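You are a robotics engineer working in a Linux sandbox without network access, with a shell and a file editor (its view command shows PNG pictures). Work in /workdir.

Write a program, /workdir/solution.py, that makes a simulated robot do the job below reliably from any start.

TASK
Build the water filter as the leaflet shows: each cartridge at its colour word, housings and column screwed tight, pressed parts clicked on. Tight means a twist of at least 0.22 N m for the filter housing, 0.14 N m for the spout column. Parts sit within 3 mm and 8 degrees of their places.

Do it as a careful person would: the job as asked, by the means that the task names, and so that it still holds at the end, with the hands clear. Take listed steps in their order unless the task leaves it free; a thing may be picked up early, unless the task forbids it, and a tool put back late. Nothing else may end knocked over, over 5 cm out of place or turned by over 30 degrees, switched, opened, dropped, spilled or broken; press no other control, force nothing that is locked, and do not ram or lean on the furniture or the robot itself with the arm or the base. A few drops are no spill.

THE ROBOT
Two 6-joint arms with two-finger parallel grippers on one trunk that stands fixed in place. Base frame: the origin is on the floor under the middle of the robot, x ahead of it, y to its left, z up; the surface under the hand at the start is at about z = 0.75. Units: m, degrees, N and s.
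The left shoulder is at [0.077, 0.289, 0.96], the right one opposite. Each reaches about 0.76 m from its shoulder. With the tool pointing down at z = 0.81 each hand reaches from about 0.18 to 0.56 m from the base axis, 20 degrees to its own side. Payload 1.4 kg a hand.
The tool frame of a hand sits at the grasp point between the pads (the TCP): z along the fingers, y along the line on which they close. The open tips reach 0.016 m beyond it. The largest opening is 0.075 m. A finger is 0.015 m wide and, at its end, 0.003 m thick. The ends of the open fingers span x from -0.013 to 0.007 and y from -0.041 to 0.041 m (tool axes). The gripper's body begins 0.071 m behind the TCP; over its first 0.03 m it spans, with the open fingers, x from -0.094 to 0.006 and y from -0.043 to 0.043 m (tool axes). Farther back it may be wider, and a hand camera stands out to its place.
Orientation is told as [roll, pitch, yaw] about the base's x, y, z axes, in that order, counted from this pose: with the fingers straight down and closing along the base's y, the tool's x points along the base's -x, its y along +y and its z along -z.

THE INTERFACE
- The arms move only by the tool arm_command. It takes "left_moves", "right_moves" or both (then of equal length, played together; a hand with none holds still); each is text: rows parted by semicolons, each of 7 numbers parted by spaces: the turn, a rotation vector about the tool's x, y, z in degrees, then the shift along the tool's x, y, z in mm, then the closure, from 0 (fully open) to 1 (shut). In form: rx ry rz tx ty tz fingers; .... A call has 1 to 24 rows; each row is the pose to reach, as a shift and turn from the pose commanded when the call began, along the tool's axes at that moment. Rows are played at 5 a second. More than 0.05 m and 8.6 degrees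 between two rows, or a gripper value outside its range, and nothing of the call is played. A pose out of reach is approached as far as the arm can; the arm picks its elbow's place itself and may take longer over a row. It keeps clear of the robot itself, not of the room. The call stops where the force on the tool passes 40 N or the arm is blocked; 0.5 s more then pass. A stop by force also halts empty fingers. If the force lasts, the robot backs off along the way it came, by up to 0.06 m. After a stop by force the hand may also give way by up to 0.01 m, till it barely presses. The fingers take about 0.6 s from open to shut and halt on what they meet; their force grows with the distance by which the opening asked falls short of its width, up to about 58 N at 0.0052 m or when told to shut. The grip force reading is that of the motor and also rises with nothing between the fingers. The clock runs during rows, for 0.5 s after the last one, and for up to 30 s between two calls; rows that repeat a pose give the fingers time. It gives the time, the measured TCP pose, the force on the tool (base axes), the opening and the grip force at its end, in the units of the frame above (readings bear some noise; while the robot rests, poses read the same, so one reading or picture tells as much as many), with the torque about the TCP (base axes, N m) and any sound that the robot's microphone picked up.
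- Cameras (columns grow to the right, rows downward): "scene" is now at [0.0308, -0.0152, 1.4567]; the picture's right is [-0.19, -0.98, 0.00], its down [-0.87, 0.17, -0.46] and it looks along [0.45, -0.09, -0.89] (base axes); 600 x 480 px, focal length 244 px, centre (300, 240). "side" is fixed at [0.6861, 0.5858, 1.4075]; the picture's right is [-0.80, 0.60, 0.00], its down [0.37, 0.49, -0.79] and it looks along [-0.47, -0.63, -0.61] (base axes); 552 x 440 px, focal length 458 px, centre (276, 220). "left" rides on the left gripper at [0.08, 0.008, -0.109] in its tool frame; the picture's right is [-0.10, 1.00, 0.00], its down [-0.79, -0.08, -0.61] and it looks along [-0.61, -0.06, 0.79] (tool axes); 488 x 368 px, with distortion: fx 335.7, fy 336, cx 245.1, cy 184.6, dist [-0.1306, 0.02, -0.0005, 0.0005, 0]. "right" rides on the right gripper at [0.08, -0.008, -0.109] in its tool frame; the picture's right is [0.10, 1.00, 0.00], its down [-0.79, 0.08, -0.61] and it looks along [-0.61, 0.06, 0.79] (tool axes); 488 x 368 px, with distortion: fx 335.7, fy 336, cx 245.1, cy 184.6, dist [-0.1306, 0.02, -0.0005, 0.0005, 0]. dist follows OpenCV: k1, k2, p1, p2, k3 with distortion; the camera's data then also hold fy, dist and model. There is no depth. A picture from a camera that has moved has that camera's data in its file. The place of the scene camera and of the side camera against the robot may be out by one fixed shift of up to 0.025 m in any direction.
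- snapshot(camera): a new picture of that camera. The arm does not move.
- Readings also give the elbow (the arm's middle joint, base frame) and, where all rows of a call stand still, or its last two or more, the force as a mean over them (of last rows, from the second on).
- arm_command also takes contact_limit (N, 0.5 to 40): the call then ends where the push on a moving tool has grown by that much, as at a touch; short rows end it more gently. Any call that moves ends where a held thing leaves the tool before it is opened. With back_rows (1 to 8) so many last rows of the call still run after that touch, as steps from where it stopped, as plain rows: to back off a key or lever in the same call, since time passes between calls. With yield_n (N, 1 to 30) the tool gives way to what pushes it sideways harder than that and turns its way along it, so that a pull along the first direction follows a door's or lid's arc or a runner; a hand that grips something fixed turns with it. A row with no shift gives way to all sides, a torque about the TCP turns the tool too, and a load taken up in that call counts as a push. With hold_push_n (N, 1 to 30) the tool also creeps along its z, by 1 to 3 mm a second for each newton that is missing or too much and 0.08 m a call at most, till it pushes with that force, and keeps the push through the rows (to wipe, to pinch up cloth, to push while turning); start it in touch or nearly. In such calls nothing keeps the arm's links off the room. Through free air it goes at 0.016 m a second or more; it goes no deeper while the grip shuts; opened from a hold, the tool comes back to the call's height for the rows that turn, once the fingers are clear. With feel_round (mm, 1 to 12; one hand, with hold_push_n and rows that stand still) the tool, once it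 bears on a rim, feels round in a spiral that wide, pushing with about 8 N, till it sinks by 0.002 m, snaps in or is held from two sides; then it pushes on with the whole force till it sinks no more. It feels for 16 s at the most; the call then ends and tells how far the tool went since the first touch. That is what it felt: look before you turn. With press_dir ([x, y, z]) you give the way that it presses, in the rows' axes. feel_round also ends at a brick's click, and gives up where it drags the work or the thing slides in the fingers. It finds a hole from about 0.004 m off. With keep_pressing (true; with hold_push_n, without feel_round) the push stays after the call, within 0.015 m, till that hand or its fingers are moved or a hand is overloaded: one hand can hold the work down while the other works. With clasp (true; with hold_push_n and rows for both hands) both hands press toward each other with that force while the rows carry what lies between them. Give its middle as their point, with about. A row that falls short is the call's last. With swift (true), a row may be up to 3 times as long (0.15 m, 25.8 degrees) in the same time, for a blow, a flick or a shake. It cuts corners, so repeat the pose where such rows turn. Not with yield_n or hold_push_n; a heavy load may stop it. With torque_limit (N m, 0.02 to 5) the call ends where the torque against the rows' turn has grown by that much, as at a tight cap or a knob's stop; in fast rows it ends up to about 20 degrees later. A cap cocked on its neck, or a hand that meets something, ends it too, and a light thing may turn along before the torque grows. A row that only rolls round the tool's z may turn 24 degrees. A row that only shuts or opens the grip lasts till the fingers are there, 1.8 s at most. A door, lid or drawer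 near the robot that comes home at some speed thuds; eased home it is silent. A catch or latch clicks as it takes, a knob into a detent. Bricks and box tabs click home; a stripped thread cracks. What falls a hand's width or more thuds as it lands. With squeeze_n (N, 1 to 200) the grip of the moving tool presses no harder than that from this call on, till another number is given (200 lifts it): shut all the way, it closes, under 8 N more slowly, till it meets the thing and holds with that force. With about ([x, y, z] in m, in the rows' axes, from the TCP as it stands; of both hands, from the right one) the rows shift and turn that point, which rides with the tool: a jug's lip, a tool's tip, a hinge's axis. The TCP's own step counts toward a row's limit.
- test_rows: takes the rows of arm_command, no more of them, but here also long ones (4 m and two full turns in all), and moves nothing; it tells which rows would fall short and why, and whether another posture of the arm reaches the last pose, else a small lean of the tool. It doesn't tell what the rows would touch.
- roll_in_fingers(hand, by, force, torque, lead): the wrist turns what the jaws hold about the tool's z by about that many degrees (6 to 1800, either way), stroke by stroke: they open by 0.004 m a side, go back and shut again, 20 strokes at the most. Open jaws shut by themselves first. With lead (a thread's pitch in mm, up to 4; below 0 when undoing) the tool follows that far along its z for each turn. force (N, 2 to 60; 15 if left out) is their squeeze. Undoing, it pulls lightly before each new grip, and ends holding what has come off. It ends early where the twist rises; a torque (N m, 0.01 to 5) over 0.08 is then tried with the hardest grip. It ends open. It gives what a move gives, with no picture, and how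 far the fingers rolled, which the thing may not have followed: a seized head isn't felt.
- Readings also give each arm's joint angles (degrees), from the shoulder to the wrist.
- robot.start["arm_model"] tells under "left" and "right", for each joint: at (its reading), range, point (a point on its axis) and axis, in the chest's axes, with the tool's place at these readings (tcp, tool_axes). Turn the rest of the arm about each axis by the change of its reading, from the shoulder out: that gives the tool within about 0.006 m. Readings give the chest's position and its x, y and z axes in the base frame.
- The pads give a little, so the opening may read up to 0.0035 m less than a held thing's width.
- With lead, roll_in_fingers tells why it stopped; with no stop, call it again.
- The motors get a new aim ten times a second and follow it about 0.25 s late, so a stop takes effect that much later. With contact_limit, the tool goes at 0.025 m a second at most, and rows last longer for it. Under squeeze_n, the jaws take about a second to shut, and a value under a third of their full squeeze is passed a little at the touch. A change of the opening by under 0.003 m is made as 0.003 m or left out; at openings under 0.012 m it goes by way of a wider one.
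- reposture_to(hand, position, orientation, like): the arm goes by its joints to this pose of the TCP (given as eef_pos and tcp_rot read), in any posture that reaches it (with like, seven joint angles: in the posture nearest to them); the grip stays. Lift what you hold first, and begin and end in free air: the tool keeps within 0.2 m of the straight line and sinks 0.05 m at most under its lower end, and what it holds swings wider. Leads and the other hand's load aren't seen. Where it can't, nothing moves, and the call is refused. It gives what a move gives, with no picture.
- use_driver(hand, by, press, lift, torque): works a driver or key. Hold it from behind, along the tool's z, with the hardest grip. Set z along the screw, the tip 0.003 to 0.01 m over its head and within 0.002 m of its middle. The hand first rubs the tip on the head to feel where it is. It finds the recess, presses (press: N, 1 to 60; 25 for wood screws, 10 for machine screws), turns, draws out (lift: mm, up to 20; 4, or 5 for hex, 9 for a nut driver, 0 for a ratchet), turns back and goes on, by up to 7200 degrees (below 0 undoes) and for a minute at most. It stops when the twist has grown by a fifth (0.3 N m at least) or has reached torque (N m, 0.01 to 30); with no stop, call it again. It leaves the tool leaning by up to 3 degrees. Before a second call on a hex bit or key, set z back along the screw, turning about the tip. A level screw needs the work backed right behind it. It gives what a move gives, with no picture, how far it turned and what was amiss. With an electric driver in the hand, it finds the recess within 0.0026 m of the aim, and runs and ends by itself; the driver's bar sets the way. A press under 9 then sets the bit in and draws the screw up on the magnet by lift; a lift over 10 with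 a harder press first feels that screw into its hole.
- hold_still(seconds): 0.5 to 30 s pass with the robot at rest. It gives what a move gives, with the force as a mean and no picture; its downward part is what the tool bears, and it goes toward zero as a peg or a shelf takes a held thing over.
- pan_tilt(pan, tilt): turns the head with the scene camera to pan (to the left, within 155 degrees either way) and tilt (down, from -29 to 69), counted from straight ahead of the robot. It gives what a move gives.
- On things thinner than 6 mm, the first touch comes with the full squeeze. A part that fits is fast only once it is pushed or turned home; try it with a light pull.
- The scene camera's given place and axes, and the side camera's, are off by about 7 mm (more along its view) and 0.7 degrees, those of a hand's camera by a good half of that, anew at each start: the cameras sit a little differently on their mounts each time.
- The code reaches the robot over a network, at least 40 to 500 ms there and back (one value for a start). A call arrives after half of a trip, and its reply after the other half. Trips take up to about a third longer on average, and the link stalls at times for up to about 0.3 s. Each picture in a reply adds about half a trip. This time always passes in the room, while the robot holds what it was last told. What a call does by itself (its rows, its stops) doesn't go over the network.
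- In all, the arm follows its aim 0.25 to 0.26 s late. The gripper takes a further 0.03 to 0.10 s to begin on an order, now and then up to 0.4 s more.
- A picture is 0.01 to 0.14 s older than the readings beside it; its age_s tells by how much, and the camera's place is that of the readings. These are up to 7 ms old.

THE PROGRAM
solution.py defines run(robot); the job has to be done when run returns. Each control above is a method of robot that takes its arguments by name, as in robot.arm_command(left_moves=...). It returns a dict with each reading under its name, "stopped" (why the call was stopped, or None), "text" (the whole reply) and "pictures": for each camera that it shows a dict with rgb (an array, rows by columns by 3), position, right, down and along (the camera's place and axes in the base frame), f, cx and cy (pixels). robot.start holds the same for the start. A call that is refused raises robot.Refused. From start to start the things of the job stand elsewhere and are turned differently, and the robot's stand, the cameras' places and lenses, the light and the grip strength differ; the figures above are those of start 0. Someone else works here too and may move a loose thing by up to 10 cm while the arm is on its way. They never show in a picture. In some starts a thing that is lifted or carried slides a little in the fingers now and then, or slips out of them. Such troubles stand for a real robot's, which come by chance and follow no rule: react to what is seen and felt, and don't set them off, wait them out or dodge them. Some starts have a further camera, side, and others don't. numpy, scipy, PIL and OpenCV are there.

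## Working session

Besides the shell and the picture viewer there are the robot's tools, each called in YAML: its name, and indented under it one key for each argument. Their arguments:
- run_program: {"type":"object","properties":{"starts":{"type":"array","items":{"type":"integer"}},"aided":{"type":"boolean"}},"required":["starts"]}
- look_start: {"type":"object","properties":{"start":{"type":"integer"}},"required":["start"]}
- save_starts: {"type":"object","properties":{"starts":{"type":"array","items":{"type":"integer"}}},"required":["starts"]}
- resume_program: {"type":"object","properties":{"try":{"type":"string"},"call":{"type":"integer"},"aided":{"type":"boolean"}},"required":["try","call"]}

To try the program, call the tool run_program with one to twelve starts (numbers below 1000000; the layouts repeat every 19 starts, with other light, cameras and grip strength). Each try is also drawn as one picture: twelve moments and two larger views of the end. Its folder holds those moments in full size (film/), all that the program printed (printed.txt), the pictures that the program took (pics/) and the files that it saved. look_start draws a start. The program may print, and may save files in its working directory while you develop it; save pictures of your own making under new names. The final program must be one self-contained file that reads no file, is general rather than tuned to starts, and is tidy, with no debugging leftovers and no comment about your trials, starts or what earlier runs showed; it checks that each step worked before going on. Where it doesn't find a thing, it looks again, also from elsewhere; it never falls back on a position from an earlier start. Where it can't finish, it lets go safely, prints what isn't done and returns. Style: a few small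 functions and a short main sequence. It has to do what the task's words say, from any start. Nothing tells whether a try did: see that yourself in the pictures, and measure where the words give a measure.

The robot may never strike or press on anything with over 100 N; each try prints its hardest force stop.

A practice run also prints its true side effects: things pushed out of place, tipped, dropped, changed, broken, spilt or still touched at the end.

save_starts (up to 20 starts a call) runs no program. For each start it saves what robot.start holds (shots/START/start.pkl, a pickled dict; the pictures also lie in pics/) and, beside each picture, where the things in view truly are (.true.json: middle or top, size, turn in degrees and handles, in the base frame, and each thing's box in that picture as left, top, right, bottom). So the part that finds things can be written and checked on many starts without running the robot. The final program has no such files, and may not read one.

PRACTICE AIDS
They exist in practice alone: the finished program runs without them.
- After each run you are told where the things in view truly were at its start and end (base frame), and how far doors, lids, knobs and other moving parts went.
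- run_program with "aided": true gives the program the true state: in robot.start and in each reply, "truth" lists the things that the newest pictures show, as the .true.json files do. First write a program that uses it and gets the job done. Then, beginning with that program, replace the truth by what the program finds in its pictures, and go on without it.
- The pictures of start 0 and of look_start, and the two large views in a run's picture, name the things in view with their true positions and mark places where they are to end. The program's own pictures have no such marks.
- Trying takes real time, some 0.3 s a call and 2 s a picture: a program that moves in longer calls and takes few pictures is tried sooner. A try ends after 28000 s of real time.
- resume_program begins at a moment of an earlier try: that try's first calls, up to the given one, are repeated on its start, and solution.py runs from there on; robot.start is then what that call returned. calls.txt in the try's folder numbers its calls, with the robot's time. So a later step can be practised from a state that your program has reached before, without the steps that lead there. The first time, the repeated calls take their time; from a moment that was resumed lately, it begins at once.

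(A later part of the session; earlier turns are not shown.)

```bash
cd /workdir && wc -l src/*.py && cat src/a_*.py src/c_*.py src/d_*.py
```

```text
   142 src/a_geometry.py
    26 src/b_words.py
     1 src/blob.py
   169 src/c_view.py
   140 src/d_rig.py
    69 src/dev.py
   217 src/e_hand.py
   123 src/f_shapes.py
   101 src/g_find.py
   257 src/h_bench.py
   140 src/i_plan.py
   390 src/j_skills.py
    43 src/k_job.py
  1818 total
"""Builds the three-stage water filter with both arms, guided by the hand cameras."""
import base64
import contextlib
import copy
import functools
import itertools
import zlib
from collections import namedtuple

import cv2
import numpy as np
from numpy import radians as rad
from numpy.linalg import inv, norm
from scipy.spatial.transform import Rotation

MM = .001
UP = np.array([0., 0, 1])
TABLE = .75


# ---------------------------------------------------------------- frames and kinematics

def turn(axis, angle):
    """Rotation matrix about a coordinate axis."""
    i, j = (axis + 1) % 3, (axis + 2) % 3
    R = np.eye(3)
    R[i, i] = R[j, j] = np.cos(angle)
    R[j, i], R[i, j] = np.sin(angle), -np.sin(angle)
    return R


def frame(R=np.eye(3), p=(0, 0, 0)):
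    T = np.eye(4)
    T[:3, :3], T[:3, 3] = R, p
    return T


def flat(x, y, z, yaw=0):
    """An upright frame."""
    return frame(turn(2, yaw), (x, y, z))


def raised(T, height):
    return frame(p=UP * height) @ T


def heading(T):
    return np.arctan2(T[1, 0], T[0, 0])


def twist(x):
    return frame(cv2.Rodrigues(np.array(x[:3], float))[0], x[3:6])


def untwist(T):
    return np.r_[Rotation.from_matrix(T[:3, :3]).as_rotvec(), T[:3, 3]]


def carry(T, points):
    return np.asarray(points) @ T[:3, :3].T + T[:3, 3]


def unit(v):
    return v / (norm(v, axis=-1, keepdims=True) + 1e-12)


def spread(degrees, millimetres, height=0):
    """Covariance of a twist from the scatter of its turn, about a point at this height, and of its shift."""
    scatter = np.diag(np.r_[rad(degrees) * np.ones(3), np.multiply(millimetres, MM) * np.ones(3)])
    scatter[3:, :3] = np.cross(UP * height, scatter[:3, :3]).T
    return scatter @ scatter.T


DOWN = np.diag([-1., 1, -1])
UPPER_ARM, FOREARM, WRIST, PALM = .264, np.array([.245, 0, .06]), .074, np.array([.044, 0, .1663])
LOW, HIGH = rad([-140, -85, -62, -85, -84, -114]), rad([140, 115, 82, 85, 84, 114])


def tool(point, pitch=0, yaw=0):
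    """Tool pose with the fingers leaning forward from straight down by pitch, toward the heading yaw (degrees)."""
    return frame(turn(2, rad(yaw)) @ turn(1, -rad(pitch)) @ DOWN, point)


def forward(q):
    """Tool pose, seen from the arm's first joint."""
    swing = turn(2, q[0])
    wrist = swing @ turn(1, q[1] + q[2] + q[3])
    R = wrist @ turn(2, q[4]) @ turn(0, q[5]) @ turn(1, np.pi / 2)
    arm = [.02, 0, 0] + turn(1, q[1])[:, 2] * UPPER_ARM + turn(1, q[1] + q[2]) @ FOREARM
    return frame(R, swing @ arm + wrist[:, 0] * WRIST + R @ PALM)


def inverse(T):
    w = T[:3, 3] - T[:3, :3] @ PALM
    swing = np.arctan2(w[1], w[0])
    z = turn(2, -swing) @ T[:3, 2]
    pitch, yaw = np.arctan2(-z[2], z[0]), np.arcsin(z[1])
    out, up, fore = norm(w[:2]) - .02 - WRIST * np.cos(pitch), w[2] + WRIST * np.sin(pitch), norm(FOREARM)
    bend = np.arccos(np.clip((out ** 2 + up ** 2 - UPPER_ARM ** 2 - fore ** 2) / (2 * UPPER_ARM * fore), -1, 1))
    shoulder = np.arctan2(out, up) - np.arctan2(fore * np.sin(bend), UPPER_ARM + fore * np.cos(bend))
    elbow = bend - np.arctan2(FOREARM[0], FOREARM[2])
    roll = (turn(2, swing) @ turn(1, pitch) @ turn(2, yaw)).T @ T[:3, :3] @ turn(1, -np.pi / 2)
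    return np.array([swing, shoulder, elbow, pitch - shoulder - elbow, yaw, np.arctan2(roll[2, 1], roll[1, 1])])


# ---------------------------------------------------------------- clearance

def block(a, b, radius, extra=0):
    """An obstacle: all that lies within the radius of the line from a to b, seen from above, up to the line's top."""
    return [*a[:2], *b[:2], radius, max(a[2], b[2]) + extra]


def clearance(T, balls, blocks):
    """The least gap between balls (x, y, z, radius), given in the frame T, and these obstacles."""
    points, blocks = carry(T, balls[:, :3])[:, None], np.asarray(blocks)
    offset, line = points[..., :2] - blocks[:, :2], blocks[:, 2:4] - blocks[:, :2]
    offset = offset - line * np.clip((offset * line).sum(2) / ((line ** 2).sum(1) + 1e-9), 0, 1)[..., None]
    aside, above = np.sqrt((offset ** 2).sum(2)) - blocks[:, 4], points[..., 2] - blocks[:, 5]
    gaps = np.where((aside > 0) & (above > 0), np.sqrt(aside ** 2 + above ** 2), np.maximum(aside, above))
    return (gaps - balls[:, 3:]).min()


@functools.cache
def gripper_balls(width):
    """Balls in the tool frame that fill the fingers, the gripper's body, the wrist and the camera."""
    balls = []
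    for z in 14.5, 8, 0, -8, -17, -28, -40, -52, -62:
        near, far, r = (np.interp(-z, (-16, 17, 52, 62), row) for row in ((6.5, 9, 12, 12), (-6, -29, -54, -85), (1.5, 3, 9.5, 9.5)))
        balls += [(x, side * (width / MM / 2 + r), z, r) for x in np.linspace(near - r, far + r, 3) for side in (-1, 1)]
    balls += [(x, side * (width / MM / 2 + 8), -61, 9) for x in (-57, -88) for side in (-1, 1)]
    balls += [(x, y, z, 14) for x in (-82, -43, -6) for y in (-34, -12, 12, 34) for z in (-79, -110)]
    balls += [(-44, 0, z, 38) for z in (-140, -175, -210)] + [(x, 0, -120, 8) for x in (20, 40, 60)]
    return np.array(balls + [(90, y, -121, 18) for y in (-8, 8)]) * MM


TRUNK = [block((0, -.43, .853), (0, .43, .853), .16)] + [block((.06, y, 1), (.06, y, 1), .062) for y in (-.3, .3)]


def behind_trunk(eye, points):
    """Whether the front edge of the trunk's slab hides these points from the eye."""
    edge, way = [.165, 0, .845] - eye, points - eye
    return (edge[0] > 0) & (edge[0] * way[..., 2] < edge[2] * way[..., 0])

# ---------------------------------------------------------------- pictures

class View:
    """A hand camera's picture, the pose it was taken from and, for each pixel, how far out nothing is in the way."""

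    def __init__(self, picture, pose):
        self.rgb = cv2.GaussianBlur(picture['rgb'].astype(np.float32), (0, 0), .6)
        self.grey = np.log(self.rgb.mean(2) + 15)
        self.focal, self.centre = ([float(picture[key]) for key in keys] for keys in (('f', 'fy'), ('cx', 'cy')))
        self.lens = [float(k) for k in picture['dist'][:2]]
        self.pose, self.maps, self.gripper = pose, {}, []
        self.mask()

    def project(self, points, T=np.eye(4), shifts=None):
        """Pixels of points that are given in the frame T; with shifts of that frame, a row for each."""
        seen = np.moveaxis(carry(inv(self.pose) @ T, points), -1, 0)
        if shifts is not None:
            seen = np.add(seen[:, None], (shifts @ self.pose[:3, :3]).T[..., None], dtype=np.float32)
        x, y = np.clip(seen[:2] / np.maximum(seen[2], MM), -3, 3)
        r2 = x * x + y * y
        bulge = 1 + r2 * (self.lens[0] + self.lens[1] * r2)
        return np.stack([v * bulge * f + c for v, f, c in zip((x, y), self.focal, self.centre)], -1)

    def range(self, points):
        return np.hypot(points[..., 0] - self.pose[0, 3], points[..., 1] - self.pose[1, 3])

    def mask(self, bodies=()):
        """Takes the gripper and these convex bodies, given by their corners, as all that is in the way."""
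        self.free = np.full(self.grey.shape, 9, np.float32)
        covers = [(self.range(corners).min() + 2 * MM, self.project(corners)) for corners in bodies
                  if carry(inv(self.pose), corners)[:, 2].min() > .01]
        for reach, pixels in sorted(covers, key=lambda cover: -cover[0]) + [(0, pixels) for pixels in self.gripper]:
            hull = cv2.convexHull(pixels.round().astype(np.int32))
            cv2.fillConvexPoly(self.free, hull, float(reach))
            cv2.polylines(self.free, [hull], True, float(reach), 6)

    def sight(self, points, T=np.eye(4), shifts=None):
        """Pixels of these points, and which of them are in sight."""
        pixels = self.project(points, T, shifts)
        places = carry(T, points) if shifts is None else (T[:3, 3] + shifts)[:, None]
        free = sample(self.free, pixels, cv2.INTER_NEAREST, cv2.BORDER_CONSTANT) > self.range(places)
        return pixels, free & ~behind_trunk(self.pose[:3, 3], places)

    def normals(self, outline, T):
        """The way out across each point of an outline, in the picture."""
        points, along, outward, _ = outline
        pixels = self.project(points, T)
        normal = unit(self.project(points + along * 1e-4, T) - pixels)[:, ::-1] * [1, -1]
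        return normal * np.sign(((self.project(points + outward * 1e-4, T) - pixels) * normal).sum(1, keepdims=True))

    def lettering(self, T, half, step):
        """The fine detail round the origin of T's plane, seen square on, and where that is in sight."""
        u, v = np.meshgrid(*(np.arange(-round(h / step), round(h / step) + 1) * step for h in half))
        pixels, seen = self.sight(np.dstack([u, v, 0 * u]), T)
        patch = sample(self.grey, pixels)
        return patch - cv2.GaussianBlur(patch, (0, 0), 3 * MM / step), seen

    def edges(self, outline, T, reach):
        """Seeks each point of an outline across its edge. Gives the pixel, the normal there and the contrast."""
        (pixels, seen), normal, cue = self.sight(outline[0], T), self.normals(outline, T), outline[3]
        steps = np.arange(-reach - 1, reach + 1.1, .25)
        profile = sample(self.rgb, pixels[:, None] + steps[:, None] * normal[:, None], cv2.INTER_CUBIC)
        change = (profile[:, 6:] - profile[:, :-6]) / (profile.mean((1, 2), keepdims=True) + 15)
        rise = np.where(cue.any(1)[:, None], (change * cue[:, None]).sum(2), norm(change, axis=2))
        best = (rise * (1 - .3 * (steps[3:-3] / reach) ** 2)).argmax(1)
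        rows = np.arange(len(best))
        for _ in range(3):
            best = np.clip(best, 1, rise.shape[1] - 2)
            best += np.stack([rise[rows, best + k] for k in (-1, 0, 1)]).argmax(0) - 1
        found = pixels + steps[best + 3, None] * normal
        inside = (best > 0) & (best < rise.shape[1] - 1)
        return found, normal, np.where(seen, np.maximum(rise[rows, best], 0) * inside, np.nan)


def sample(image, pixels, mode=cv2.INTER_LINEAR, border=cv2.BORDER_REPLICATE):
    grid = np.asarray(pixels, np.float32).reshape(-1, pixels.shape[-2], 2)
    return cv2.remap(image, grid, None, mode, borderMode=border).reshape(pixels.shape[:-1] + image.shape[2:])


def circle(centre, radius, cue, count=36):
    """Outline of a level circle: points, tangents, outward directions and the change of colour going outward."""
    angle = np.arange(count) * 2 * np.pi / count
    out = np.c_[np.cos(angle), np.sin(angle), 0 * angle]
    return centre + radius * out, out[:, [1, 0, 2]] * [-1, 1, 0], out, np.ones((count, 3)) * cue


def join(outlines):
    return tuple(np.vstack(column) for column in zip(*outlines))


def adjust(view, T, doubt, match, reaches, guess=None):
    """Fits the pose T of a thing to what match() finds of it in the picture, within the covariance doubt.
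    Gives the twist that corrects T, its covariance and the last misses in pixels."""
    x, prior = untwist(inv(T) @ (T if guess is None else guess)), inv(doubt)
    for reach in reaches:
        points, pixels, normals, weights = match(T @ twist(x), reach)

        def miss(x):
            return ((view.project(points, T @ twist(x)) - pixels) * normals).sum(1)

        for scale in np.linspace(max(reach / 2, .5), max(reach / 6, .5), 4):
            misses = miss(x)
            J = np.array([(miss(x + d * 1e-6) - misses) / 1e-6 for d in np.eye(6)])
            weighted = J * weights / (scale ** 2 + misses ** 2)
            left = inv(prior + weighted @ J.T)
            x = x - left @ (prior @ x + weighted @ misses)
    return x, left, miss(x)


def edge_matches(view, outline, T, reach):
    pixels, normals, contrast = view.edges(outline, T, reach)
    good = contrast > .05
    return outline[0][good], pixels[good], normals[good], np.minimum(contrast[good] / .3, 1) * .5


def peak(scores):
    """Height and place, finer than a cell, of the highest score."""
    y, x = np.unravel_index(scores[1:-1, 1:-1].argmax(), np.subtract(scores.shape, 2))
    near = scores[y:y + 3, x:x + 3]
    shift = [(a - c) / min(2 * (a + c - 2 * b), -1e-6) for a, b, c in (near[1], near[:, 1])]
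    return near[1, 1], np.array([x + 1, y + 1]) + np.clip(shift, -1, 1)


def read_labels(view, base, reach):
    """The place and the pixel of each word that is read within reach of its place on the base."""
    found = []
    for place, word in zip(LABELS, WORDS):
        rows, columns = word.shape
        patch, seen = view.lettering(base @ frame(p=place), np.array([columns - 1, rows - 1]) * MM / 8 + reach, MM / 4)
        score, at = peak(cv2.matchTemplate(patch, word, cv2.TM_CCOEFF_NORMED))
        x, y = at.round().astype(int)
        if score > (.65 if reach > 6 * MM else .72) and seen[y:y + rows, x:x + columns][6:-6, 6:-6].mean() > .9:
            shift = (at - np.subtract(patch.shape, (rows, columns))[::-1] / 2) * MM / 4
            found.append((place, view.project(place + [*shift, 0], base)))
    return found


def seek_base(view, headings):
    """Searches a whole picture for the collars and the print of the base. Gives the best score and pose."""
    ray = view.pose[:3, :3] @ unit(np.array([0, -.15, 1]))
    middle = view.pose[:3, 3] + ray * (TABLE + DECK - view.pose[2, 3]) / min(ray[2], -.4)
    grain = np.random.default_rng(0).normal(0, .012, (501, 501)).astype(np.float32)

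    def spun(image, degrees):
        return cv2.warpAffine(image, cv2.getRotationMatrix2D((250, 250), degrees, 1), image.shape)

    def likeness(patch, template):
        template = cv2.GaussianBlur(template.astype(np.float32), (0, 0), .8)
        scores = cv2.matchTemplate(patch + grain, template - cv2.GaussianBlur(template, (0, 0), 3), cv2.TM_CCOEFF_NORMED)
        scores = np.pad(np.maximum(scores - .25, 0), [(n // 2, (n - 1) // 2) for n in template.shape])
        return cv2.GaussianBlur(cv2.dilate(scores, np.ones((9, 9))), (0, 0), 3)

    deck, rims = (np.multiply(*view.lettering(flat(*middle[:2], TABLE + z), (.25, .25), MM)) for z in (DECK, .043))
    radius = norm(np.mgrid[-27:28, -27:28], axis=0)
    socket = likeness(rims, np.interp(radius, (19.5, 20.5, 22.5, 23.5), (0, 1, 1, .5)))
    port = likeness(rims, np.interp(radius[14:-14, 14:-14], (6.5, 7.5, 10, 11), (0, 1, 1, .6)))
    words = [np.pad(cv2.resize(word, None, fx=.25, fy=.25, interpolation=cv2.INTER_AREA), 3) for word in WORDS]
    best = (-1, None)
    for degrees in headings:
        maps = [likeness(spun(deck, degrees), word) * share for word, share in zip(words, (1, 1, 1, .5, .5))]
        maps += [spun(socket, degrees)] * 3 + [spun(port, degrees)] * 2
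        total = sum(cv2.warpAffine(m, np.c_[np.eye(2), -place[:2] / MM], m.shape)
                    for m, place in zip(maps, [*LABELS, *HOLES]))
        score, at = peak(total)
        if score > best[0]:
            best = score, flat(*middle[:2], TABLE, rad(degrees)) @ flat(*(at - 250) * MM, 0)
    return best


# ---------------------------------------------------------------- calibration

BRIGHTER = unit(np.ones(3))


def finger_outline():
    """The silhouette of the open fingers in the tool frame."""
    lines = []
    for side in (-1, 1):
        outer = [(7.4 - .08 * z, side * (37.5 + thick), z) for z, thick in ((10, 3), (4, 3.5), (-3, 4.2), (-10, 4.9))]
        inner = [(x, side * 37.5, z) for x, z in ((-10, 8.5), (-15, 2.5), (-21, -5.5), (-26, -13))]
        for line, out in ((outer, side), (inner, -side)):
            lines.append((np.array(line) * MM, unit(np.gradient(line, axis=0)), np.tile([0, out, 0], (4, 1))))
        tip = [(6.3, side * y, 13.7) for y in (38.8, 39, 39.2)]
        lines.append((np.array(tip) * MM, np.tile([0, 1, 0], (3, 1)), np.tile([1, 0, 1], (3, 1))))
    return join([(*line, np.tile(BRIGHTER, (len(line[0]), 1))) for line in lines])


def gripper_pieces(width):
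    """Corners, in the tool frame, of the convex pieces of the gripper that its camera sees."""
    def ring(side, z, near, far, thick):
        return [(x, side * (width / MM / 2 + y), z) for x in (near, far) for y in (0, thick)]

    rings = (14, 6.5, -6, 3), (-17, 9, -29, 6), (-52, 12, -54, 19), (-64, 12, -60, 21)
    pieces = [ring(side, *a) + ring(side, *b) for side in (-1, 1) for a, b in zip(rings, rings[1:])]
    pieces.append([(x, y, z) for x in (10, -60) for y in (-75, 75) for z in (-61, -75)])
    return np.array(pieces) * MM


def collar(hole):
    """The height and the inner and outer radius of the collar round a socket or a port."""
    return np.array((14, 20, 23) if hole[1] > 0 else (11.2, 6.9, 10.5)) * MM


RIMS = join([circle(hole + UP * collar(hole)[0], radius, cue, 36 if radius > 15 * MM else 18)
             for hole in HOLES for radius, cue in zip(collar(hole)[1:], (BRIGHTER, -BRIGHTER))])


class Rig:
    """Kalman filter for what the readings do not tell: for each arm the errors of its joints, of its root and of
    its camera's mount and a little play, and the place of the filter's base."""

    ARM = {'left': slice(0, 24), 'right': slice(24, 48)}
    ROOT = {'left': flat(.06, .3, .96), 'right': flat(.06, -.3, .96)}
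    PLAY = np.diag(spread(.12, .45))

    def __init__(self):
        self.forget()

    def forget(self):
        arm = np.r_[rad([1, 1.2, 1.2, 2, 2, 2]) ** 2, np.diag(spread(.6, 5)), np.diag(spread(.5, (4, 3, 5))), self.PLAY]
        self.x = np.zeros(51)
        self.P = np.diag(np.r_[arm, arm, .01, .01, .1])
        self.found = False

    def tool(self, side, q, x=None):
        errors = (self.x if x is None else x)[self.ARM[side]]
        return self.ROOT[side] @ twist(errors[6:12]) @ forward(q + errors[:6]) @ twist(errors[18:])

    def joints(self, side, T):
        errors = self.x[self.ARM[side]]
        return inverse(inv(self.ROOT[side] @ twist(errors[6:12])) @ T @ inv(twist(errors[18:]))) - errors[:6]

    def mount(self, hand, x=None):
        return hand.mount @ twist((self.x if x is None else x)[self.ARM[hand.side]][12:18])

    def camera(self, hand, x=None):
        return self.tool(hand.side, hand.q, x) @ self.mount(hand, x)

    def base(self, x=None):
        x, y, yaw = (self.x if x is None else x)[48:]
        return flat(x, y, TABLE, yaw)

    def loosen_base(self, millimetres, degrees):
        self.P[48:, 48:] += np.diag(np.diag(spread(degrees, millimetres))[[3, 4, 2]])

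    def pin_base(self):
        """Takes the base's place as it is now known for the one that everything else is measured from."""
        self.P -= self.P[:, 48:] @ inv(self.P[48:, 48:]) @ self.P[48:]

    def observe(self, view, sight, match, reaches, accept, guess=None):
        """Updates the state from a thing whose pose in the camera's frame is sight(state)."""
        x = self.x
        for reaches in reaches, reaches[-1:]:
            seen = sight(x)
            H = np.array([untwist(inv(seen) @ sight(x + d * 1e-6)) / 1e-6 for d in np.eye(len(x))]).T
            expected, doubt = view.pose @ seen @ twist(H @ (self.x - x)), H @ self.P @ H.T
            change, left, misses = adjust(view, expected, doubt, match, reaches, guess)
            if not accept(misses) or change @ inv(doubt) @ change > 50:
                return False
            gain = self.P @ H.T @ inv(doubt)
            x, guess = self.x + gain @ change, expected @ twist(change)
        self.x, self.P = x, self.P - gain @ (doubt - left) @ gain.T
        return True

    def see_fingers(self, hand, view):
        outline = finger_outline()
        return self.observe(view, lambda x: inv(self.mount(hand, x)),
                            lambda T, reach: edge_matches(view, outline, T, reach), (16, 8, 4, 2),
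                            lambda misses: (abs(misses) < 1.5).sum() >= len(outline[0]) - 1)

    def see_base(self, view, reaches=(8, 4, 2), guess=None):
        """Fits the base by its labels and its collars. True if it was seen well."""
        hand, labels = view.hand, []
        play = slice(self.ARM[hand.side].stop - 6, self.ARM[hand.side].stop)
        self.x[play] = self.P[play] = self.P[:, play] = 0
        self.P[play, play] = np.diag(self.PLAY)

        def match(T, reach):
            labels[:] = read_labels(view, T, (reach + 1) * MM)
            found = [([place, place], [pixel, pixel], np.eye(2), [3, 3]) for place, pixel in labels]
            if reach < 6 or not found:
                found.append(edge_matches(view, RIMS, T, reach))
            return tuple(np.concatenate(column) for column in zip(*found))

        def accept(misses):
            close = abs(misses) < .7
            return (all(abs(misses[:2 * len(labels)]) < 1.5) and len(labels) + close.sum() / 25 > 2
                    and (labels or guess is None and close.mean() > .6))

        done = self.observe(view, lambda x: inv(self.camera(hand, x)) @ self.base(x), match, reaches, accept, guess)
        view.pose = self.camera(hand)
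        self.found |= done
        return done

    def find_base(self, view):
        """Seeks the base in a picture whose tilt is in doubt. True if it was found; else also gives the likeliest place."""
        pose, known, best = view.pose, self.found, (0, None)
        headings = np.degrees(self.x[50]) + np.arange(-10, 11, 5) if known else range(0, 360, 5)
        for tilt in (0, 3, -3, 6, -6, 9, -9)[:7 if known else 3]:
            view.pose = tilted = pose @ frame(turn(0, rad(tilt)))
            score, base = seek_base(view, headings)
            view.pose, best = pose, max(best, (score, base), key=lambda found: found[0])
            if not known:
                self.x[48:] = *base[:2, 3], heading(base)
            if score > 1.3 and self.see_base(view, (12, 5, 3, 2), pose @ inv(tilted) @ base):
                return True, self.base()
        return False, best[1]
```

```bash
cd /workdir && cat src/e_*.py src/f_*.py src/g_*.py
```

```text
# ---------------------------------------------------------------- one arm

FRICTION = rad([.27, .8, .58, .42, .35, .35])
STIFFNESS = np.array([80, 80, 80, 10, 10, 10])
BACKLASH = rad([.07, 0, 0, 0, 0, 0])
OPEN = 75 * MM


def camera_pose(picture):
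    u, _, v = np.linalg.svd(np.c_[picture['right'], picture['down'], picture['along']])
    return frame(u @ v, picture['position'])


class Hand:
    """One arm. It takes and gives true poses, and leads each joint by as much as friction holds it back."""

    def __init__(self, robot, rig, side):
        self.robot, self.rig, self.side, self.root = robot, rig, side, Rig.ROOT[side]
        self.outward, self.way, self.read, self.opening, self.asked = np.sign(self.root[1, 3]), np.zeros(6), None, OPEN, OPEN
        self.trusted, self.aligned, self.brightest, self.heard, self.load, self.grip = True, False, 0, '', None, None
        self.parking = tool((.26, self.outward * .42, 1), 10, self.outward * 20)
        self.note(robot.start)
        self.aim = self.read.copy()
        self.mount = inv(self.root @ forward(self.read)) @ camera_pose(robot.start['pictures'][side])

    def note(self, reply):
        turned = Rotation.from_euler('xyz', reply[self.side + '_tcp_rot'], degrees=True).as_matrix()
        self.note_pose(frame(turned @ DOWN, reply[self.side + '_eef_pos']))
        self.width, self.torque = reply[self.side + '_width'], reply[self.side + '_ft_torque'][2]
        self.heard += str(reply.get('heard', ''))

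    def note_pose(self, T):
        read = inverse(inv(self.root) @ T)
        if self.read is not None:
            self.way = np.where(abs(read - self.read) > rad(.15), np.sign(read - self.read), self.way)
        self.read, self.q = read, read - BACKLASH * self.way

    def pose(self):
        return self.rig.tool(self.side, self.q)

    def joints(self, T):
        return self.rig.joints(self.side, T)

    def balls(self):
        """Balls in the tool frame that stand for the gripper and what it holds."""
        held = carry(self.load.local, self.load.shape.corners) if self.load else np.zeros((0, 3))
        return np.vstack([gripper_balls(round(max(self.width, self.opening), 2)), np.pad(held, ((0, 0), (0, 1)))])

    def azimuth(self, point):
        return np.degrees(np.arctan2(*(point - self.root[:3, 3])[1::-1]))

    def reaches(self, T):
        return self.allows(self.joints(T))

    def allows(self, q):
        T = self.root @ forward(q)
        return bool(np.all((q > LOW) & (q < HIGH)) and (T[0, 3] > .38 or clearance(T, gripper_balls(OPEN), TRUNK) > 0))

    def nearest(self, T, inward=0):
        """The pose drawn in toward the shoulder, and farther in or leaning forward where it is out of reach."""
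        out = unit((T[:3, 3] - self.root[:3, 3]) * [1, 1, 0])
        for back, lean in sorted(itertools.product(range(-60, 201, 15), range(0, 41, 8)), key=lambda c: abs(c[0]) + 3 * c[1]):
            pose = frame(twist([*np.cross(out, UP) * rad(lean), 0, 0, 0])[:3, :3] @ T[:3, :3], T[:3, 3] - out * (inward + back * MM))
            if self.reaches(pose) and self.joints(pose)[2] > LOW[2] + rad(4):
                return pose

    def send(self, aims, **options):
        """Plays these joint aims as rows."""
        back, rows = inv(forward(self.aim)), []
        for aim in aims:
            x = untwist(back @ forward(aim))
            rows.append(' '.join(f'{v:.3f}' for v in (*np.degrees(x[:3]), *x[3:] / MM, 1 - self.opening / OPEN)))
        try:
            reply = self.robot.arm_command(**{self.side + '_moves': '; '.join(rows)}, **options)
        except self.robot.Refused as refusal:
            raise Mishap(refusal)
        self.note(reply)
        self.aim, self.asked = aims[-1].copy(), self.opening
        if reply['stopped'] or any('out of reach' in key for key in reply):
            self.aim, self.trusted = self.read.copy(), False
        return reply['stopped']

    def play(self, *aims, rest=1, until='torque grew', **options):
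        """Sets the fingers, goes through these joint aims and rests at the last. True if the expected stop ended that."""
        rows, stretch = [self.aim], 3 if options.get('swift') else 1
        for aim in aims:
            rows += in_steps(rows[-1], aim, stretch)
        rows = rows[int(self.opening == self.asked):] + rows[-1:] * rest
        while rows:
            rows[:1] = in_steps(self.aim, rows[0], stretch)
            stopped, rows = self.send(rows[:24], **options), rows[24:]
            if stopped and until not in stopped:
                raise Mishap(stopped)
            if stopped:
                return True
        return False

    def follow(self, poses, free=True, **options):
        """Moves through these poses. After a free move, the joints' lag shows where the aim really is."""
        start, at, aims, lead = self.q, self.q.copy(), [], self.aim - self.q
        for pose in poses:
            q = np.clip(self.joints(pose), LOW - .02, HIGH + .02)
            going = abs(q - at) > rad(.07)
            lead[going], at[going] = (FRICTION * np.sign(q - at))[going], q[going]
            aims.append(q + lead)
        stopped = self.play(*aims, **options)
        if free and not stopped:
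            slid = (abs(self.q - start) > rad(1)) & (abs(lead) == FRICTION)
            self.aim += slid * (.5 if self.trusted else 1) * (self.q + lead - self.aim)
            self.aim, self.trusted = self.q + np.clip(self.aim - self.q, -1.3 * FRICTION, 1.3 * FRICTION), True
        return stopped

    def path(self, goals, step=35 * MM):
        poses = [self.pose()]
        for goal in goals:
            poses += sweep(self.root, poses[-1], goal, step)
            poses += poses[-1:] * (step > 20 * MM and goal is not goals[-1])
        return poses[1:]

    def go(self, *goals, step=35 * MM, **options):
        return self.follow(self.path(goals, step), **options)

    def holding(self, T):
        """The tool's pose that puts the held thing at the pose T."""
        return T @ inv(self.load.local)

    def push(self, T, force):
        """Pushes the held thing down along the upright through T with this force. Gives its height over T."""
        G = self.holding(raised(T, self.height_over(T)))
        self.play(self.pressing(G, self.load.local, force), rest=3, until='blocked')
        return self.height_over(T)

    def pressing(self, G, local, force):
        """The joint aim with which the tool at the pose G pushes a thing, held at the pose local, down with this force."""
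        q = self.joints(G)
        lead = FRICTION * np.sign(self.joints(raised(G, -force * MM / 10)) - q)
        return q + lead - force * self.motion(q, local)[:, 2] / STIFFNESS

    def peck(self, T, depth):
        """Sets the held thing down through the pose T by the shoulder joint alone, so that friction in the others
        cannot spoil its aim. Gives how far below T it got."""
        shoulder, bias = np.eye(6)[1], np.zeros(3)
        line = self.motion(self.joints(self.holding(T)), self.load.local)[1]
        for allowed in np.linspace(1, 2.2, 8) * MM:
            hover = frame(p=bias + line / line[2] * 4 * MM) @ self.holding(T)
            self.go(raised(hover, 10 * MM), hover, step=6 * MM)
            foot = self.load.pose()[:3, 3] - T[:3, 3]
            miss = foot - line / line[2] * foot[2]
            if norm(miss) < allowed:
                break
            bias = np.clip(bias - .4 * miss, -2.5 * MM, 2.5 * MM)
        if norm(miss) > 4 * MM:
            raise Mishap('the hand is held up on its way')
        aim = np.where(shoulder, self.q + FRICTION, self.aim)
        self.play(*(aim - shoulder * (foot[2] + depth) / line[2] * k / 4 for k in range(1, 5)))
        say('     peck tries %d miss'%round((allowed/MM-1)/1.2*7+1),miss[:2]*1000,'depth %.1f'%(-self.height_over(T)*1000))
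        return -self.height_over(T)

    def height_over(self, T):
        return self.load.pose()[2, 3] - T[2, 3]

    def motion(self, q, local):
        """How the foot of a thing, held at the pose local, moves with each joint."""
        feet = np.array([(self.rig.tool(self.side, q + d) @ local)[:3, 3] for d in np.eye(7, 6) * 1e-6])
        return (feet[:6] - feet[6]) / 1e-6

    def jaws(self, width, rest=1, **options):
        self.opening = min(width, OPEN)
        return self.play(rest=rest, **options)

    def look(self):
        """A new picture. The first ones with open fingers also tell how the camera sits on the hand."""
        picture = self.robot.snapshot(camera=self.side)['pictures'][self.side]
        self.note_pose(camera_pose(picture) @ inv(self.mount))
        if not self.aligned and self.width > OPEN - MM / 2:
            self.brightest = np.maximum(self.brightest, picture['rgb'])
            self.aligned = any(self.rig.see_fingers(self, View({**picture, 'rgb': rgb}, self.rig.camera(self)))
                               for rgb in (picture['rgb'], self.brightest))
        view = View(picture, self.rig.camera(self))
        view.gripper, view.hand, view.q = view.project(gripper_pieces(self.width), self.pose()), self, self.q
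        view.mask()
        return view


class Mishap(Exception):
    """A step did not go as meant, and may be tried again."""


class Unfinished(Exception):
    """The job cannot be finished."""


def in_steps(start, end, stretch):
    """Joint aims from start to end, near enough to each other for one row each."""
    x = untwist(inv(forward(start)) @ forward(end))
    if max(norm(x[:3]) / rad(8.4), norm(x[3:]) / (49 * MM)) < stretch and abs(end - start).max() < 1:
        return [end]
    return in_steps(start, (start + end) / 2, stretch) + in_steps((start + end) / 2, end, stretch)


def sweep(root, start, end, step):
    """Poses from start to end, eased, on a line that bends round the arm's first joint where it is near that."""
    a, b = start[:3, 3] - root[:3, 3], end[:3, 3] - root[:3, 3]
    swings, outs = np.arctan2(*np.transpose([a, b])[1::-1]), norm([a[:2], b[:2]], axis=1)
    Ra, Rb = (turn(2, -swing) @ T[:3, :3] for swing, T in zip(swings, (start, end)))
    roll = inverse(inv(root) @ end)[5] - inverse(inv(root) @ start)[5]
    lean = Rotation.from_matrix(Ra.T @ Rb @ turn(2, -roll)).as_rotvec()
    count = int(1.25 * max(norm(b - a) / step, (norm(lean) + abs(roll - swings[1] + swings[0])) / rad(7.5))) + 1
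    poses = []
    for t in np.arange(1, count + 1) / count:
        t = .5 * t + .5 * t * t * (3 - 2 * t)
        p = a + (b - a) * t
        p[:2] *= max(1, min(np.interp(t, (0, 1), outs), .35) / norm(p[:2]))
        R = turn(2, np.arctan2(p[1], p[0])) @ Ra @ cv2.Rodrigues(lean * t)[0] @ turn(2, roll * t)
        poses.append(frame(R, root[:3, 3] + p))
    return poses

# ---------------------------------------------------------------- the parts' shapes

# Two chroma figures and their tolerance; how red, green and blue change on leaving the colour (0: any way);
# and the brightness, against the bright parts of a picture, at which a pixel surely hasn't and surely has it.
Colour = namedtuple('Colour', 'red green tolerance cue shade', defaults=((0, 0, 0), (-1, 0)))
BLUE = Colour(-.14, -.23, .13, (.9, 0, -.9))
ORANGE = Colour(.3, .14, .11, (-1, 1, 0))
RED = Colour(.5, 0, .2, (-1, 1, 0))
GREEN = Colour(-.27, .19, .16, (1.3, -1.3, 0))
BLACK = Colour(0, -.02, .12, (.58, .58, .58), (.45, .3))
WHITE = Colour(.01, .02, .08, shade=(.27, .4))
PALE = Colour(0, 0, .08, shade=(.12, .25))
MIRROR = Colour(0, 0, 9)
CLEAR = None


class Shape:
    """Upright drums (bottom, top, radius, colour) and tubes (centre line, radius, colour), in millimetres."""

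    def __init__(self, drums=(), tubes=()):
        self.drums = [(low * MM, high * MM, radius * MM, colour) for low, high, radius, colour in drums]
        self.tubes = [(np.array(line) * MM, radius * MM, colour) for line, radius, colour in tubes]
        corners = [circle(UP * z, drum[2], 0, 12)[0] for drum in self.drums for z in drum[:2]]
        corners += [line + way * radius for line, radius, _ in self.tubes for way in (*np.eye(3), *-np.eye(3))]
        self.corners = np.vstack(corners)
        self.height, self.hidden = self.corners[:, 2].max(), -1
        self.keyed = bool(drums and tubes)
        self.core = Shape(drums) if self.keyed else self
        self.radius = norm(self.core.corners[:, :2], axis=1).max()

    def sunk(self, depth):
        """The same shape, of which nothing shows below this height."""
        shape = copy.copy(self)
        shape.hidden = depth
        return shape

    def visible(self, points, eye):
        rays = points[:, None] + unit(eye - points)[:, None] * np.geomspace(MM, .12, 24)[:, None]
        away, z = np.hypot(rays[..., 0], rays[..., 1]), rays[..., 2]
        hits = [(z > low - 1e-5) & (z < high + 1e-5) & (away < radius - MM / 10) for low, high, radius, _ in self.drums]
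        for line, radius, _ in self.tubes * self.keyed:
            ahead = np.linspace(line[:-1], line[1:], 4).reshape(-1, 3) - points[:, None]
            along = (ahead * unit(eye - points)[:, None]).sum(2)
            hits.append((along > 4 * radius) & ((ahead ** 2).sum(2) - along ** 2 < radius ** 2))
        return (points[:, 2] > self.hidden) & ~np.hstack([np.zeros((len(points), 1), bool), *hits]).any(1)

    def blocks(self, T):
        """The room that the shape takes at the pose T."""
        rods = [(UP * low, UP * high, radius) for low, high, radius, _ in self.drums]
        rods += [(line[0], line[-1] * [1, 1, 0] + UP * line[:, 2].max(), radius) for line, radius, _ in self.tubes]
        rods = rods if self.drums else [(UP * self.height, UP * self.height, self.radius)]
        return [block(*carry(T, [a, b]), radius, radius * norm(np.cross(T[:3, :3] @ unit(b - a), UP))) for a, b, radius in rods]

    def outline(self, eye):
        """The edges that show from the point eye."""
        lines, tubes = [], list(self.tubes)
        for k, (low, high, radius, colour) in enumerate(self.drums):
            if colour is CLEAR:
                continue
            count = 24 if radius > 8 * MM else 12
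            points, along, out, cue = circle(UP * high, radius, colour.cue, count)
            covered = k + 1 < len(self.drums) and self.drums[k + 1][2] > radius - MM
            lines.append((points, along, np.tile(UP, (count, 1)), cue) if covered else (points, along, out, cue * (out @ eye < 0)[:, None]))
            if k == 0 or any(colour.cue):
                lines.append(circle(UP * low, radius, colour.cue, count))
            if high - low > 7 * MM:
                count = 3 + int((high - low) / (12 * MM))
                tubes.append((np.linspace(low + 2 * MM, high - 2 * MM, count)[:, None] * UP, radius, colour))
        for line, radius, colour in tubes:
            along, toward = unit(np.gradient(line, axis=0)), eye - line
            toward -= along * (toward * along).sum(1, keepdims=True)
            for side in (-1, 1):
                out = unit(side * np.cross(along, unit(toward)) + toward * radius / (toward ** 2).sum(1, keepdims=True))
                lines.append((line + out * radius, along, out, np.ones((len(line), 3)) * colour.cue))
        outline = join(lines)
        shown = self.visible(outline[0], eye)
        return tuple(column[shown] for column in outline)

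    def skin(self, eye):
        """Points on the faces that show from the point eye, by colour."""
        facing = np.arctan2(eye[1], eye[0]) + np.array([-.6, 0, .6])
        facing = np.c_[np.cos(facing), np.sin(facing), np.zeros(3)]
        patches = [(line + unit(eye - line) * radius, colour) for line, radius, colour in self.tubes]
        for low, high, radius, colour in self.drums:
            wall = [facing * radius + UP * (low + (high - low) * t) for t in (.3, .7)] * int(high - low > 7 * MM)
            patches.append((np.vstack(wall + [circle(UP * (high + MM / 50), radius * .65, 0, 6)[0]]), colour))
        skins = {colour: np.vstack([points for points, other in patches if other == colour]) for _, colour in patches}
        skins = [(points[self.visible(points, eye)], colour) for colour, points in skins.items() if colour not in (CLEAR, MIRROR)]
        return [skin for skin in skins if len(skin[0])]


def arc(x, z, radius, start, end, count):
    return [(x + radius * np.cos(a), 0, z + radius * np.sin(a)) for a in rad(np.linspace(start, end, count))]


def cartridge(colour):
    return Shape([(0, 94, 19, colour), (94, 100, 19, PALE), (100, 108, 5.7, PALE)])


# How many there are; the levels for the fingertips; the squeeze; how far it goes into what takes it, and how high over
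# the deck it then sits; and for a part with a front, the headings that the hand may have against it and how far it
# leans forward on its peg.
Part = namedtuple('Part', 'shape count levels squeeze entry seat turns lean', defaults=(0, (0,), 0))
WALL = 25.8
PARTS = {
    'housing': Part(Shape([(0, 10, 27, BLUE), (10, 115, 26.5, CLEAR), (115, 132.5, 16.8, BLUE)]), 3, (69, 118), 35, 10, 4),
    'orange cartridge': Part(cartridge(ORANGE), 1, (50, 66, 82), 30, 19),
    'black cartridge': Part(cartridge(BLACK), 1, (50, 66, 82), 30, 19),
    'white cartridge': Part(cartridge(WHITE), 1, (50, 66, 82), 30, 19),
    'cap': Part(Shape([(0, 13.2, 11.8, BLUE)]), 3, (4,), 40, 8, 100),
    'knob': Part(Shape([(0, 16.5, 13, GREEN), (16.5, 18.5, 11, GREEN)]), 1, (5, 8), 50, 9.5),
    'limiter': Part(Shape([(0, 19.2, 6.2, RED)]), 1, (10,), 20, 11.2),
    'seal': Part(Shape(tubes=[([(x, z, 2) for x, _, z in arc(0, 0, WALL, 0, 350, 36)], 2.15, BLACK)]), 3, (0,), 8, 5, 14, (0, 180)),
    'column': Part(Shape([(0, 55, 15, MIRROR), (55, 60, 9.5, PALE), (60, 73, 5.5, PALE)]), 1, (34, 42), 30, 11.2),
    'elbow': Part(Shape([(0, 34, 14.5, PALE), (34, 37, 12, PALE)],
                        [([(x, 0, 30) for x in (16, 18, 20)], 6.5, PALE), ([(x, 0, 30) for x in (23, 25, 27)], 5, PALE)]),
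                  1, (14, 22), 50, 11.2, 0, (180, 170, 190, 160, 200, 150, 210, 0, 15, -15)),
    'strainer': Part(Shape([(0, 19.2, 6.4, PALE)]), 1, (10,), 20, 11.2),
    'spout': Part(Shape([(0, 27, 9.6, MIRROR), (27, 29.5, 7, PALE), (29.5, 62, 4.2, MIRROR)],
                        [(arc(21, 67.5, 21, 180, 90, 5) + [(31, 0, 88.5), (40, 0, 88.5)] + arc(50, 75.5, 13, 90, 0, 4)
                          + [(63, 0, 70), (63, 0, 65)], 4.2, MIRROR)]), 1, (46,), 50, 13, 60, (180, 0), 3.3),
}

# ---------------------------------------------------------------- finding shapes in pictures

def likeness(view, colour):
    """How well each pixel has this colour, from 0 to 1. The dark grey fingers give the white balance."""
    if 'chroma' not in view.maps:
        fingers = np.zeros(view.grey.shape, np.uint8)
        for piece in view.gripper[[1, 4]]:
            cv2.fillConvexPoly(fingers, cv2.convexHull(piece.round().astype(np.int32)), 1)
        grey = view.rgb[(fingers > 0) & (view.grey < np.percentile(view.grey[fingers > 0], 70))].mean(0) + 3
        r, g, b = np.moveaxis(view.rgb * grey.mean() / grey, 2, 0)
        total = r + g + b
        view.maps['chroma'] = (r - g) / (total + 12), (g - b) / (total + 12), total / np.percentile(total, 90)
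    if colour not in view.maps:
        red, green, shade = view.maps['chroma']
        like = np.exp(-((red - colour.red) ** 2 + (green - colour.green) ** 2) ** 2 / colour.tolerance ** 4)
        view.maps[colour] = like * np.clip((shade - colour.shade[0]) / (colour.shade[1] - colour.shade[0]), 0, 1)
    return view.maps[colour]


def edge_maps(view):
    """For eight directions, one below the other: how surely an edge across that direction runs by each pixel."""
    if 'edges' not in view.maps:
        rgb = cv2.GaussianBlur(view.rgb, (0, 0), .7)
        gx, gy = (cv2.Sobel(rgb, -1, *d) / 8 / (rgb.mean(2, keepdims=True) + 15) for d in ((1, 0), (0, 1)))
        across = [norm(gx * np.cos(a) + gy * np.sin(a), axis=2) for a in np.arange(8, dtype=np.float32) * np.pi / 8]
        maps = [np.clip((across[k] - 1.5 * across[k - 4] - .005) / .04, 0, 1) for k in range(8)]
        view.maps['edges'] = cv2.dilate(np.vstack(maps), np.ones((3, 3)))
    return view.maps['edges']


def colour_score(view, shape, T, shifts):
    """For each shift of the pose T, how well the worst of the shape's colours suits the picture."""
    scores = [np.ones(len(shifts))]
    for points, colour in shape.skin(carry(inv(T), view.pose[:3, 3])):
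        pixels, seen = view.sight(points, T, shifts)
        scores.append(((sample(likeness(view, colour), pixels) * seen).sum(1) + .3) / (seen.sum(1) + .5))
    return np.min(scores, 0)


def edge_score(view, shape, T, shifts):
    """For each shift of the pose T, how much of the shape's outline is there and how much of it is in sight."""
    outline = shape.outline(carry(inv(T), view.pose[:3, 3]))
    way = (np.arctan2(*view.normals(outline, T).T[::-1]) * 8 / np.pi).round() % 8
    pixels, seen = view.sight(outline[0], T, shifts)
    pixels[..., 1] += way * len(view.grey)
    return (sample(edge_maps(view), pixels) * seen).sum(1) / (seen.sum(1) + 3), seen.mean(1)


def weight(view, T):
    """How much a view tells of a thing at the pose T."""
    return min(1, (.3 / norm(view.pose[:3, 3] - T[:3, 3])) ** 2)


def grid(cells, step):
    line = (np.arange(cells) - (cells - 1) / 2) * step
    return np.array([(x, y, 0) for x in line for y in line])


def scan(views, shape, T, tiles, cells=30, step=3 * MM):
    """How well the shape suits all the views at each place of a grid of tiles round the pose T: places and scores."""
    shifts = grid(cells, step)
    middles = (np.moveaxis(np.indices((*tiles, 1)), 0, -1)[:, :, 0] - np.subtract((*tiles, 1), 1) / 2) * cells * step
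    total, weights = np.zeros((2, tiles[0] * cells, tiles[1] * cells))
    for view in views:
        score, share = np.zeros((2, *total.shape))
        for i, j in np.ndindex(*tiles):
            at, tile = frame(p=middles[i, j]) @ T, np.s_[i * cells:(i + 1) * cells, j * cells:(j + 1) * cells]
            seen = view.sight(UP[None] * shape.height / 2, at, shifts)[1][:, 0] if weight(view, at) > .3 else [0]
            if np.mean(seen) > .1:
                suits = colour_score(view, shape, at, shifts)
                edges, seen = edge_score(view, shape, at, shifts) if (suits * seen).max() > .3 else (0, seen)
                score[tile], share[tile] = np.reshape([suits * edges, seen ** 2 * weight(view, at)], (2, cells, cells))
        total += cv2.dilate(score, np.ones((3, 3))) * share
        weights += share
    score = cv2.GaussianBlur(total / (weights + .5), (0, 0), .7)
    places = (middles[:, None, :, None] + shifts.reshape(cells, 1, cells, 3)).reshape(*total.shape, 3)
    return T[:3, 3] + places, score - cv2.GaussianBlur(score, (0, 0), 24 * MM / step)


def best_heading(views, shape, T):
    """The pose T, turned so that the shape's nozzle or hook suits the views best."""
    def suits(T):
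        found = [(edge_score(view, shape, T, grid(5, 1.5 * MM)), weight(view, T)) for view in views]
        return sum((edges * seen).max() * share for (edges, seen), share in found)

    return max((T @ flat(0, 0, 0, rad(degrees)) for degrees in range(0, 360, 6)), key=suits)


def fit(view, shape, T, doubt, reaches=(8, 4, 2)):
    """Fits a shape to a picture from near the pose T. Gives the pose, how well it suits and how much is in sight."""
    def outline(T):
        return shape.outline(carry(inv(T), view.pose[:3, 3]))

    T = T @ twist(adjust(view, T, doubt, lambda T, reach: edge_matches(view, outline(T), T, reach), reaches)[0])
    lines = outline(T)
    pixels, normals, contrast = view.edges(lines, T, 3)
    seen = np.isfinite(contrast)
    misses = ((view.project(lines[0], T) - pixels) * normals).sum(1)
    edges = np.minimum(contrast / .12, 1) * np.exp(-(misses / (.8 + .1 / norm(view.pose[:3, 3] - T[:3, 3]))) ** 2)
    return T, edges[seen].sum() / (seen.sum() + 3) * colour_score(view, shape, T, grid(1, 0))[0], seen.mean()
```

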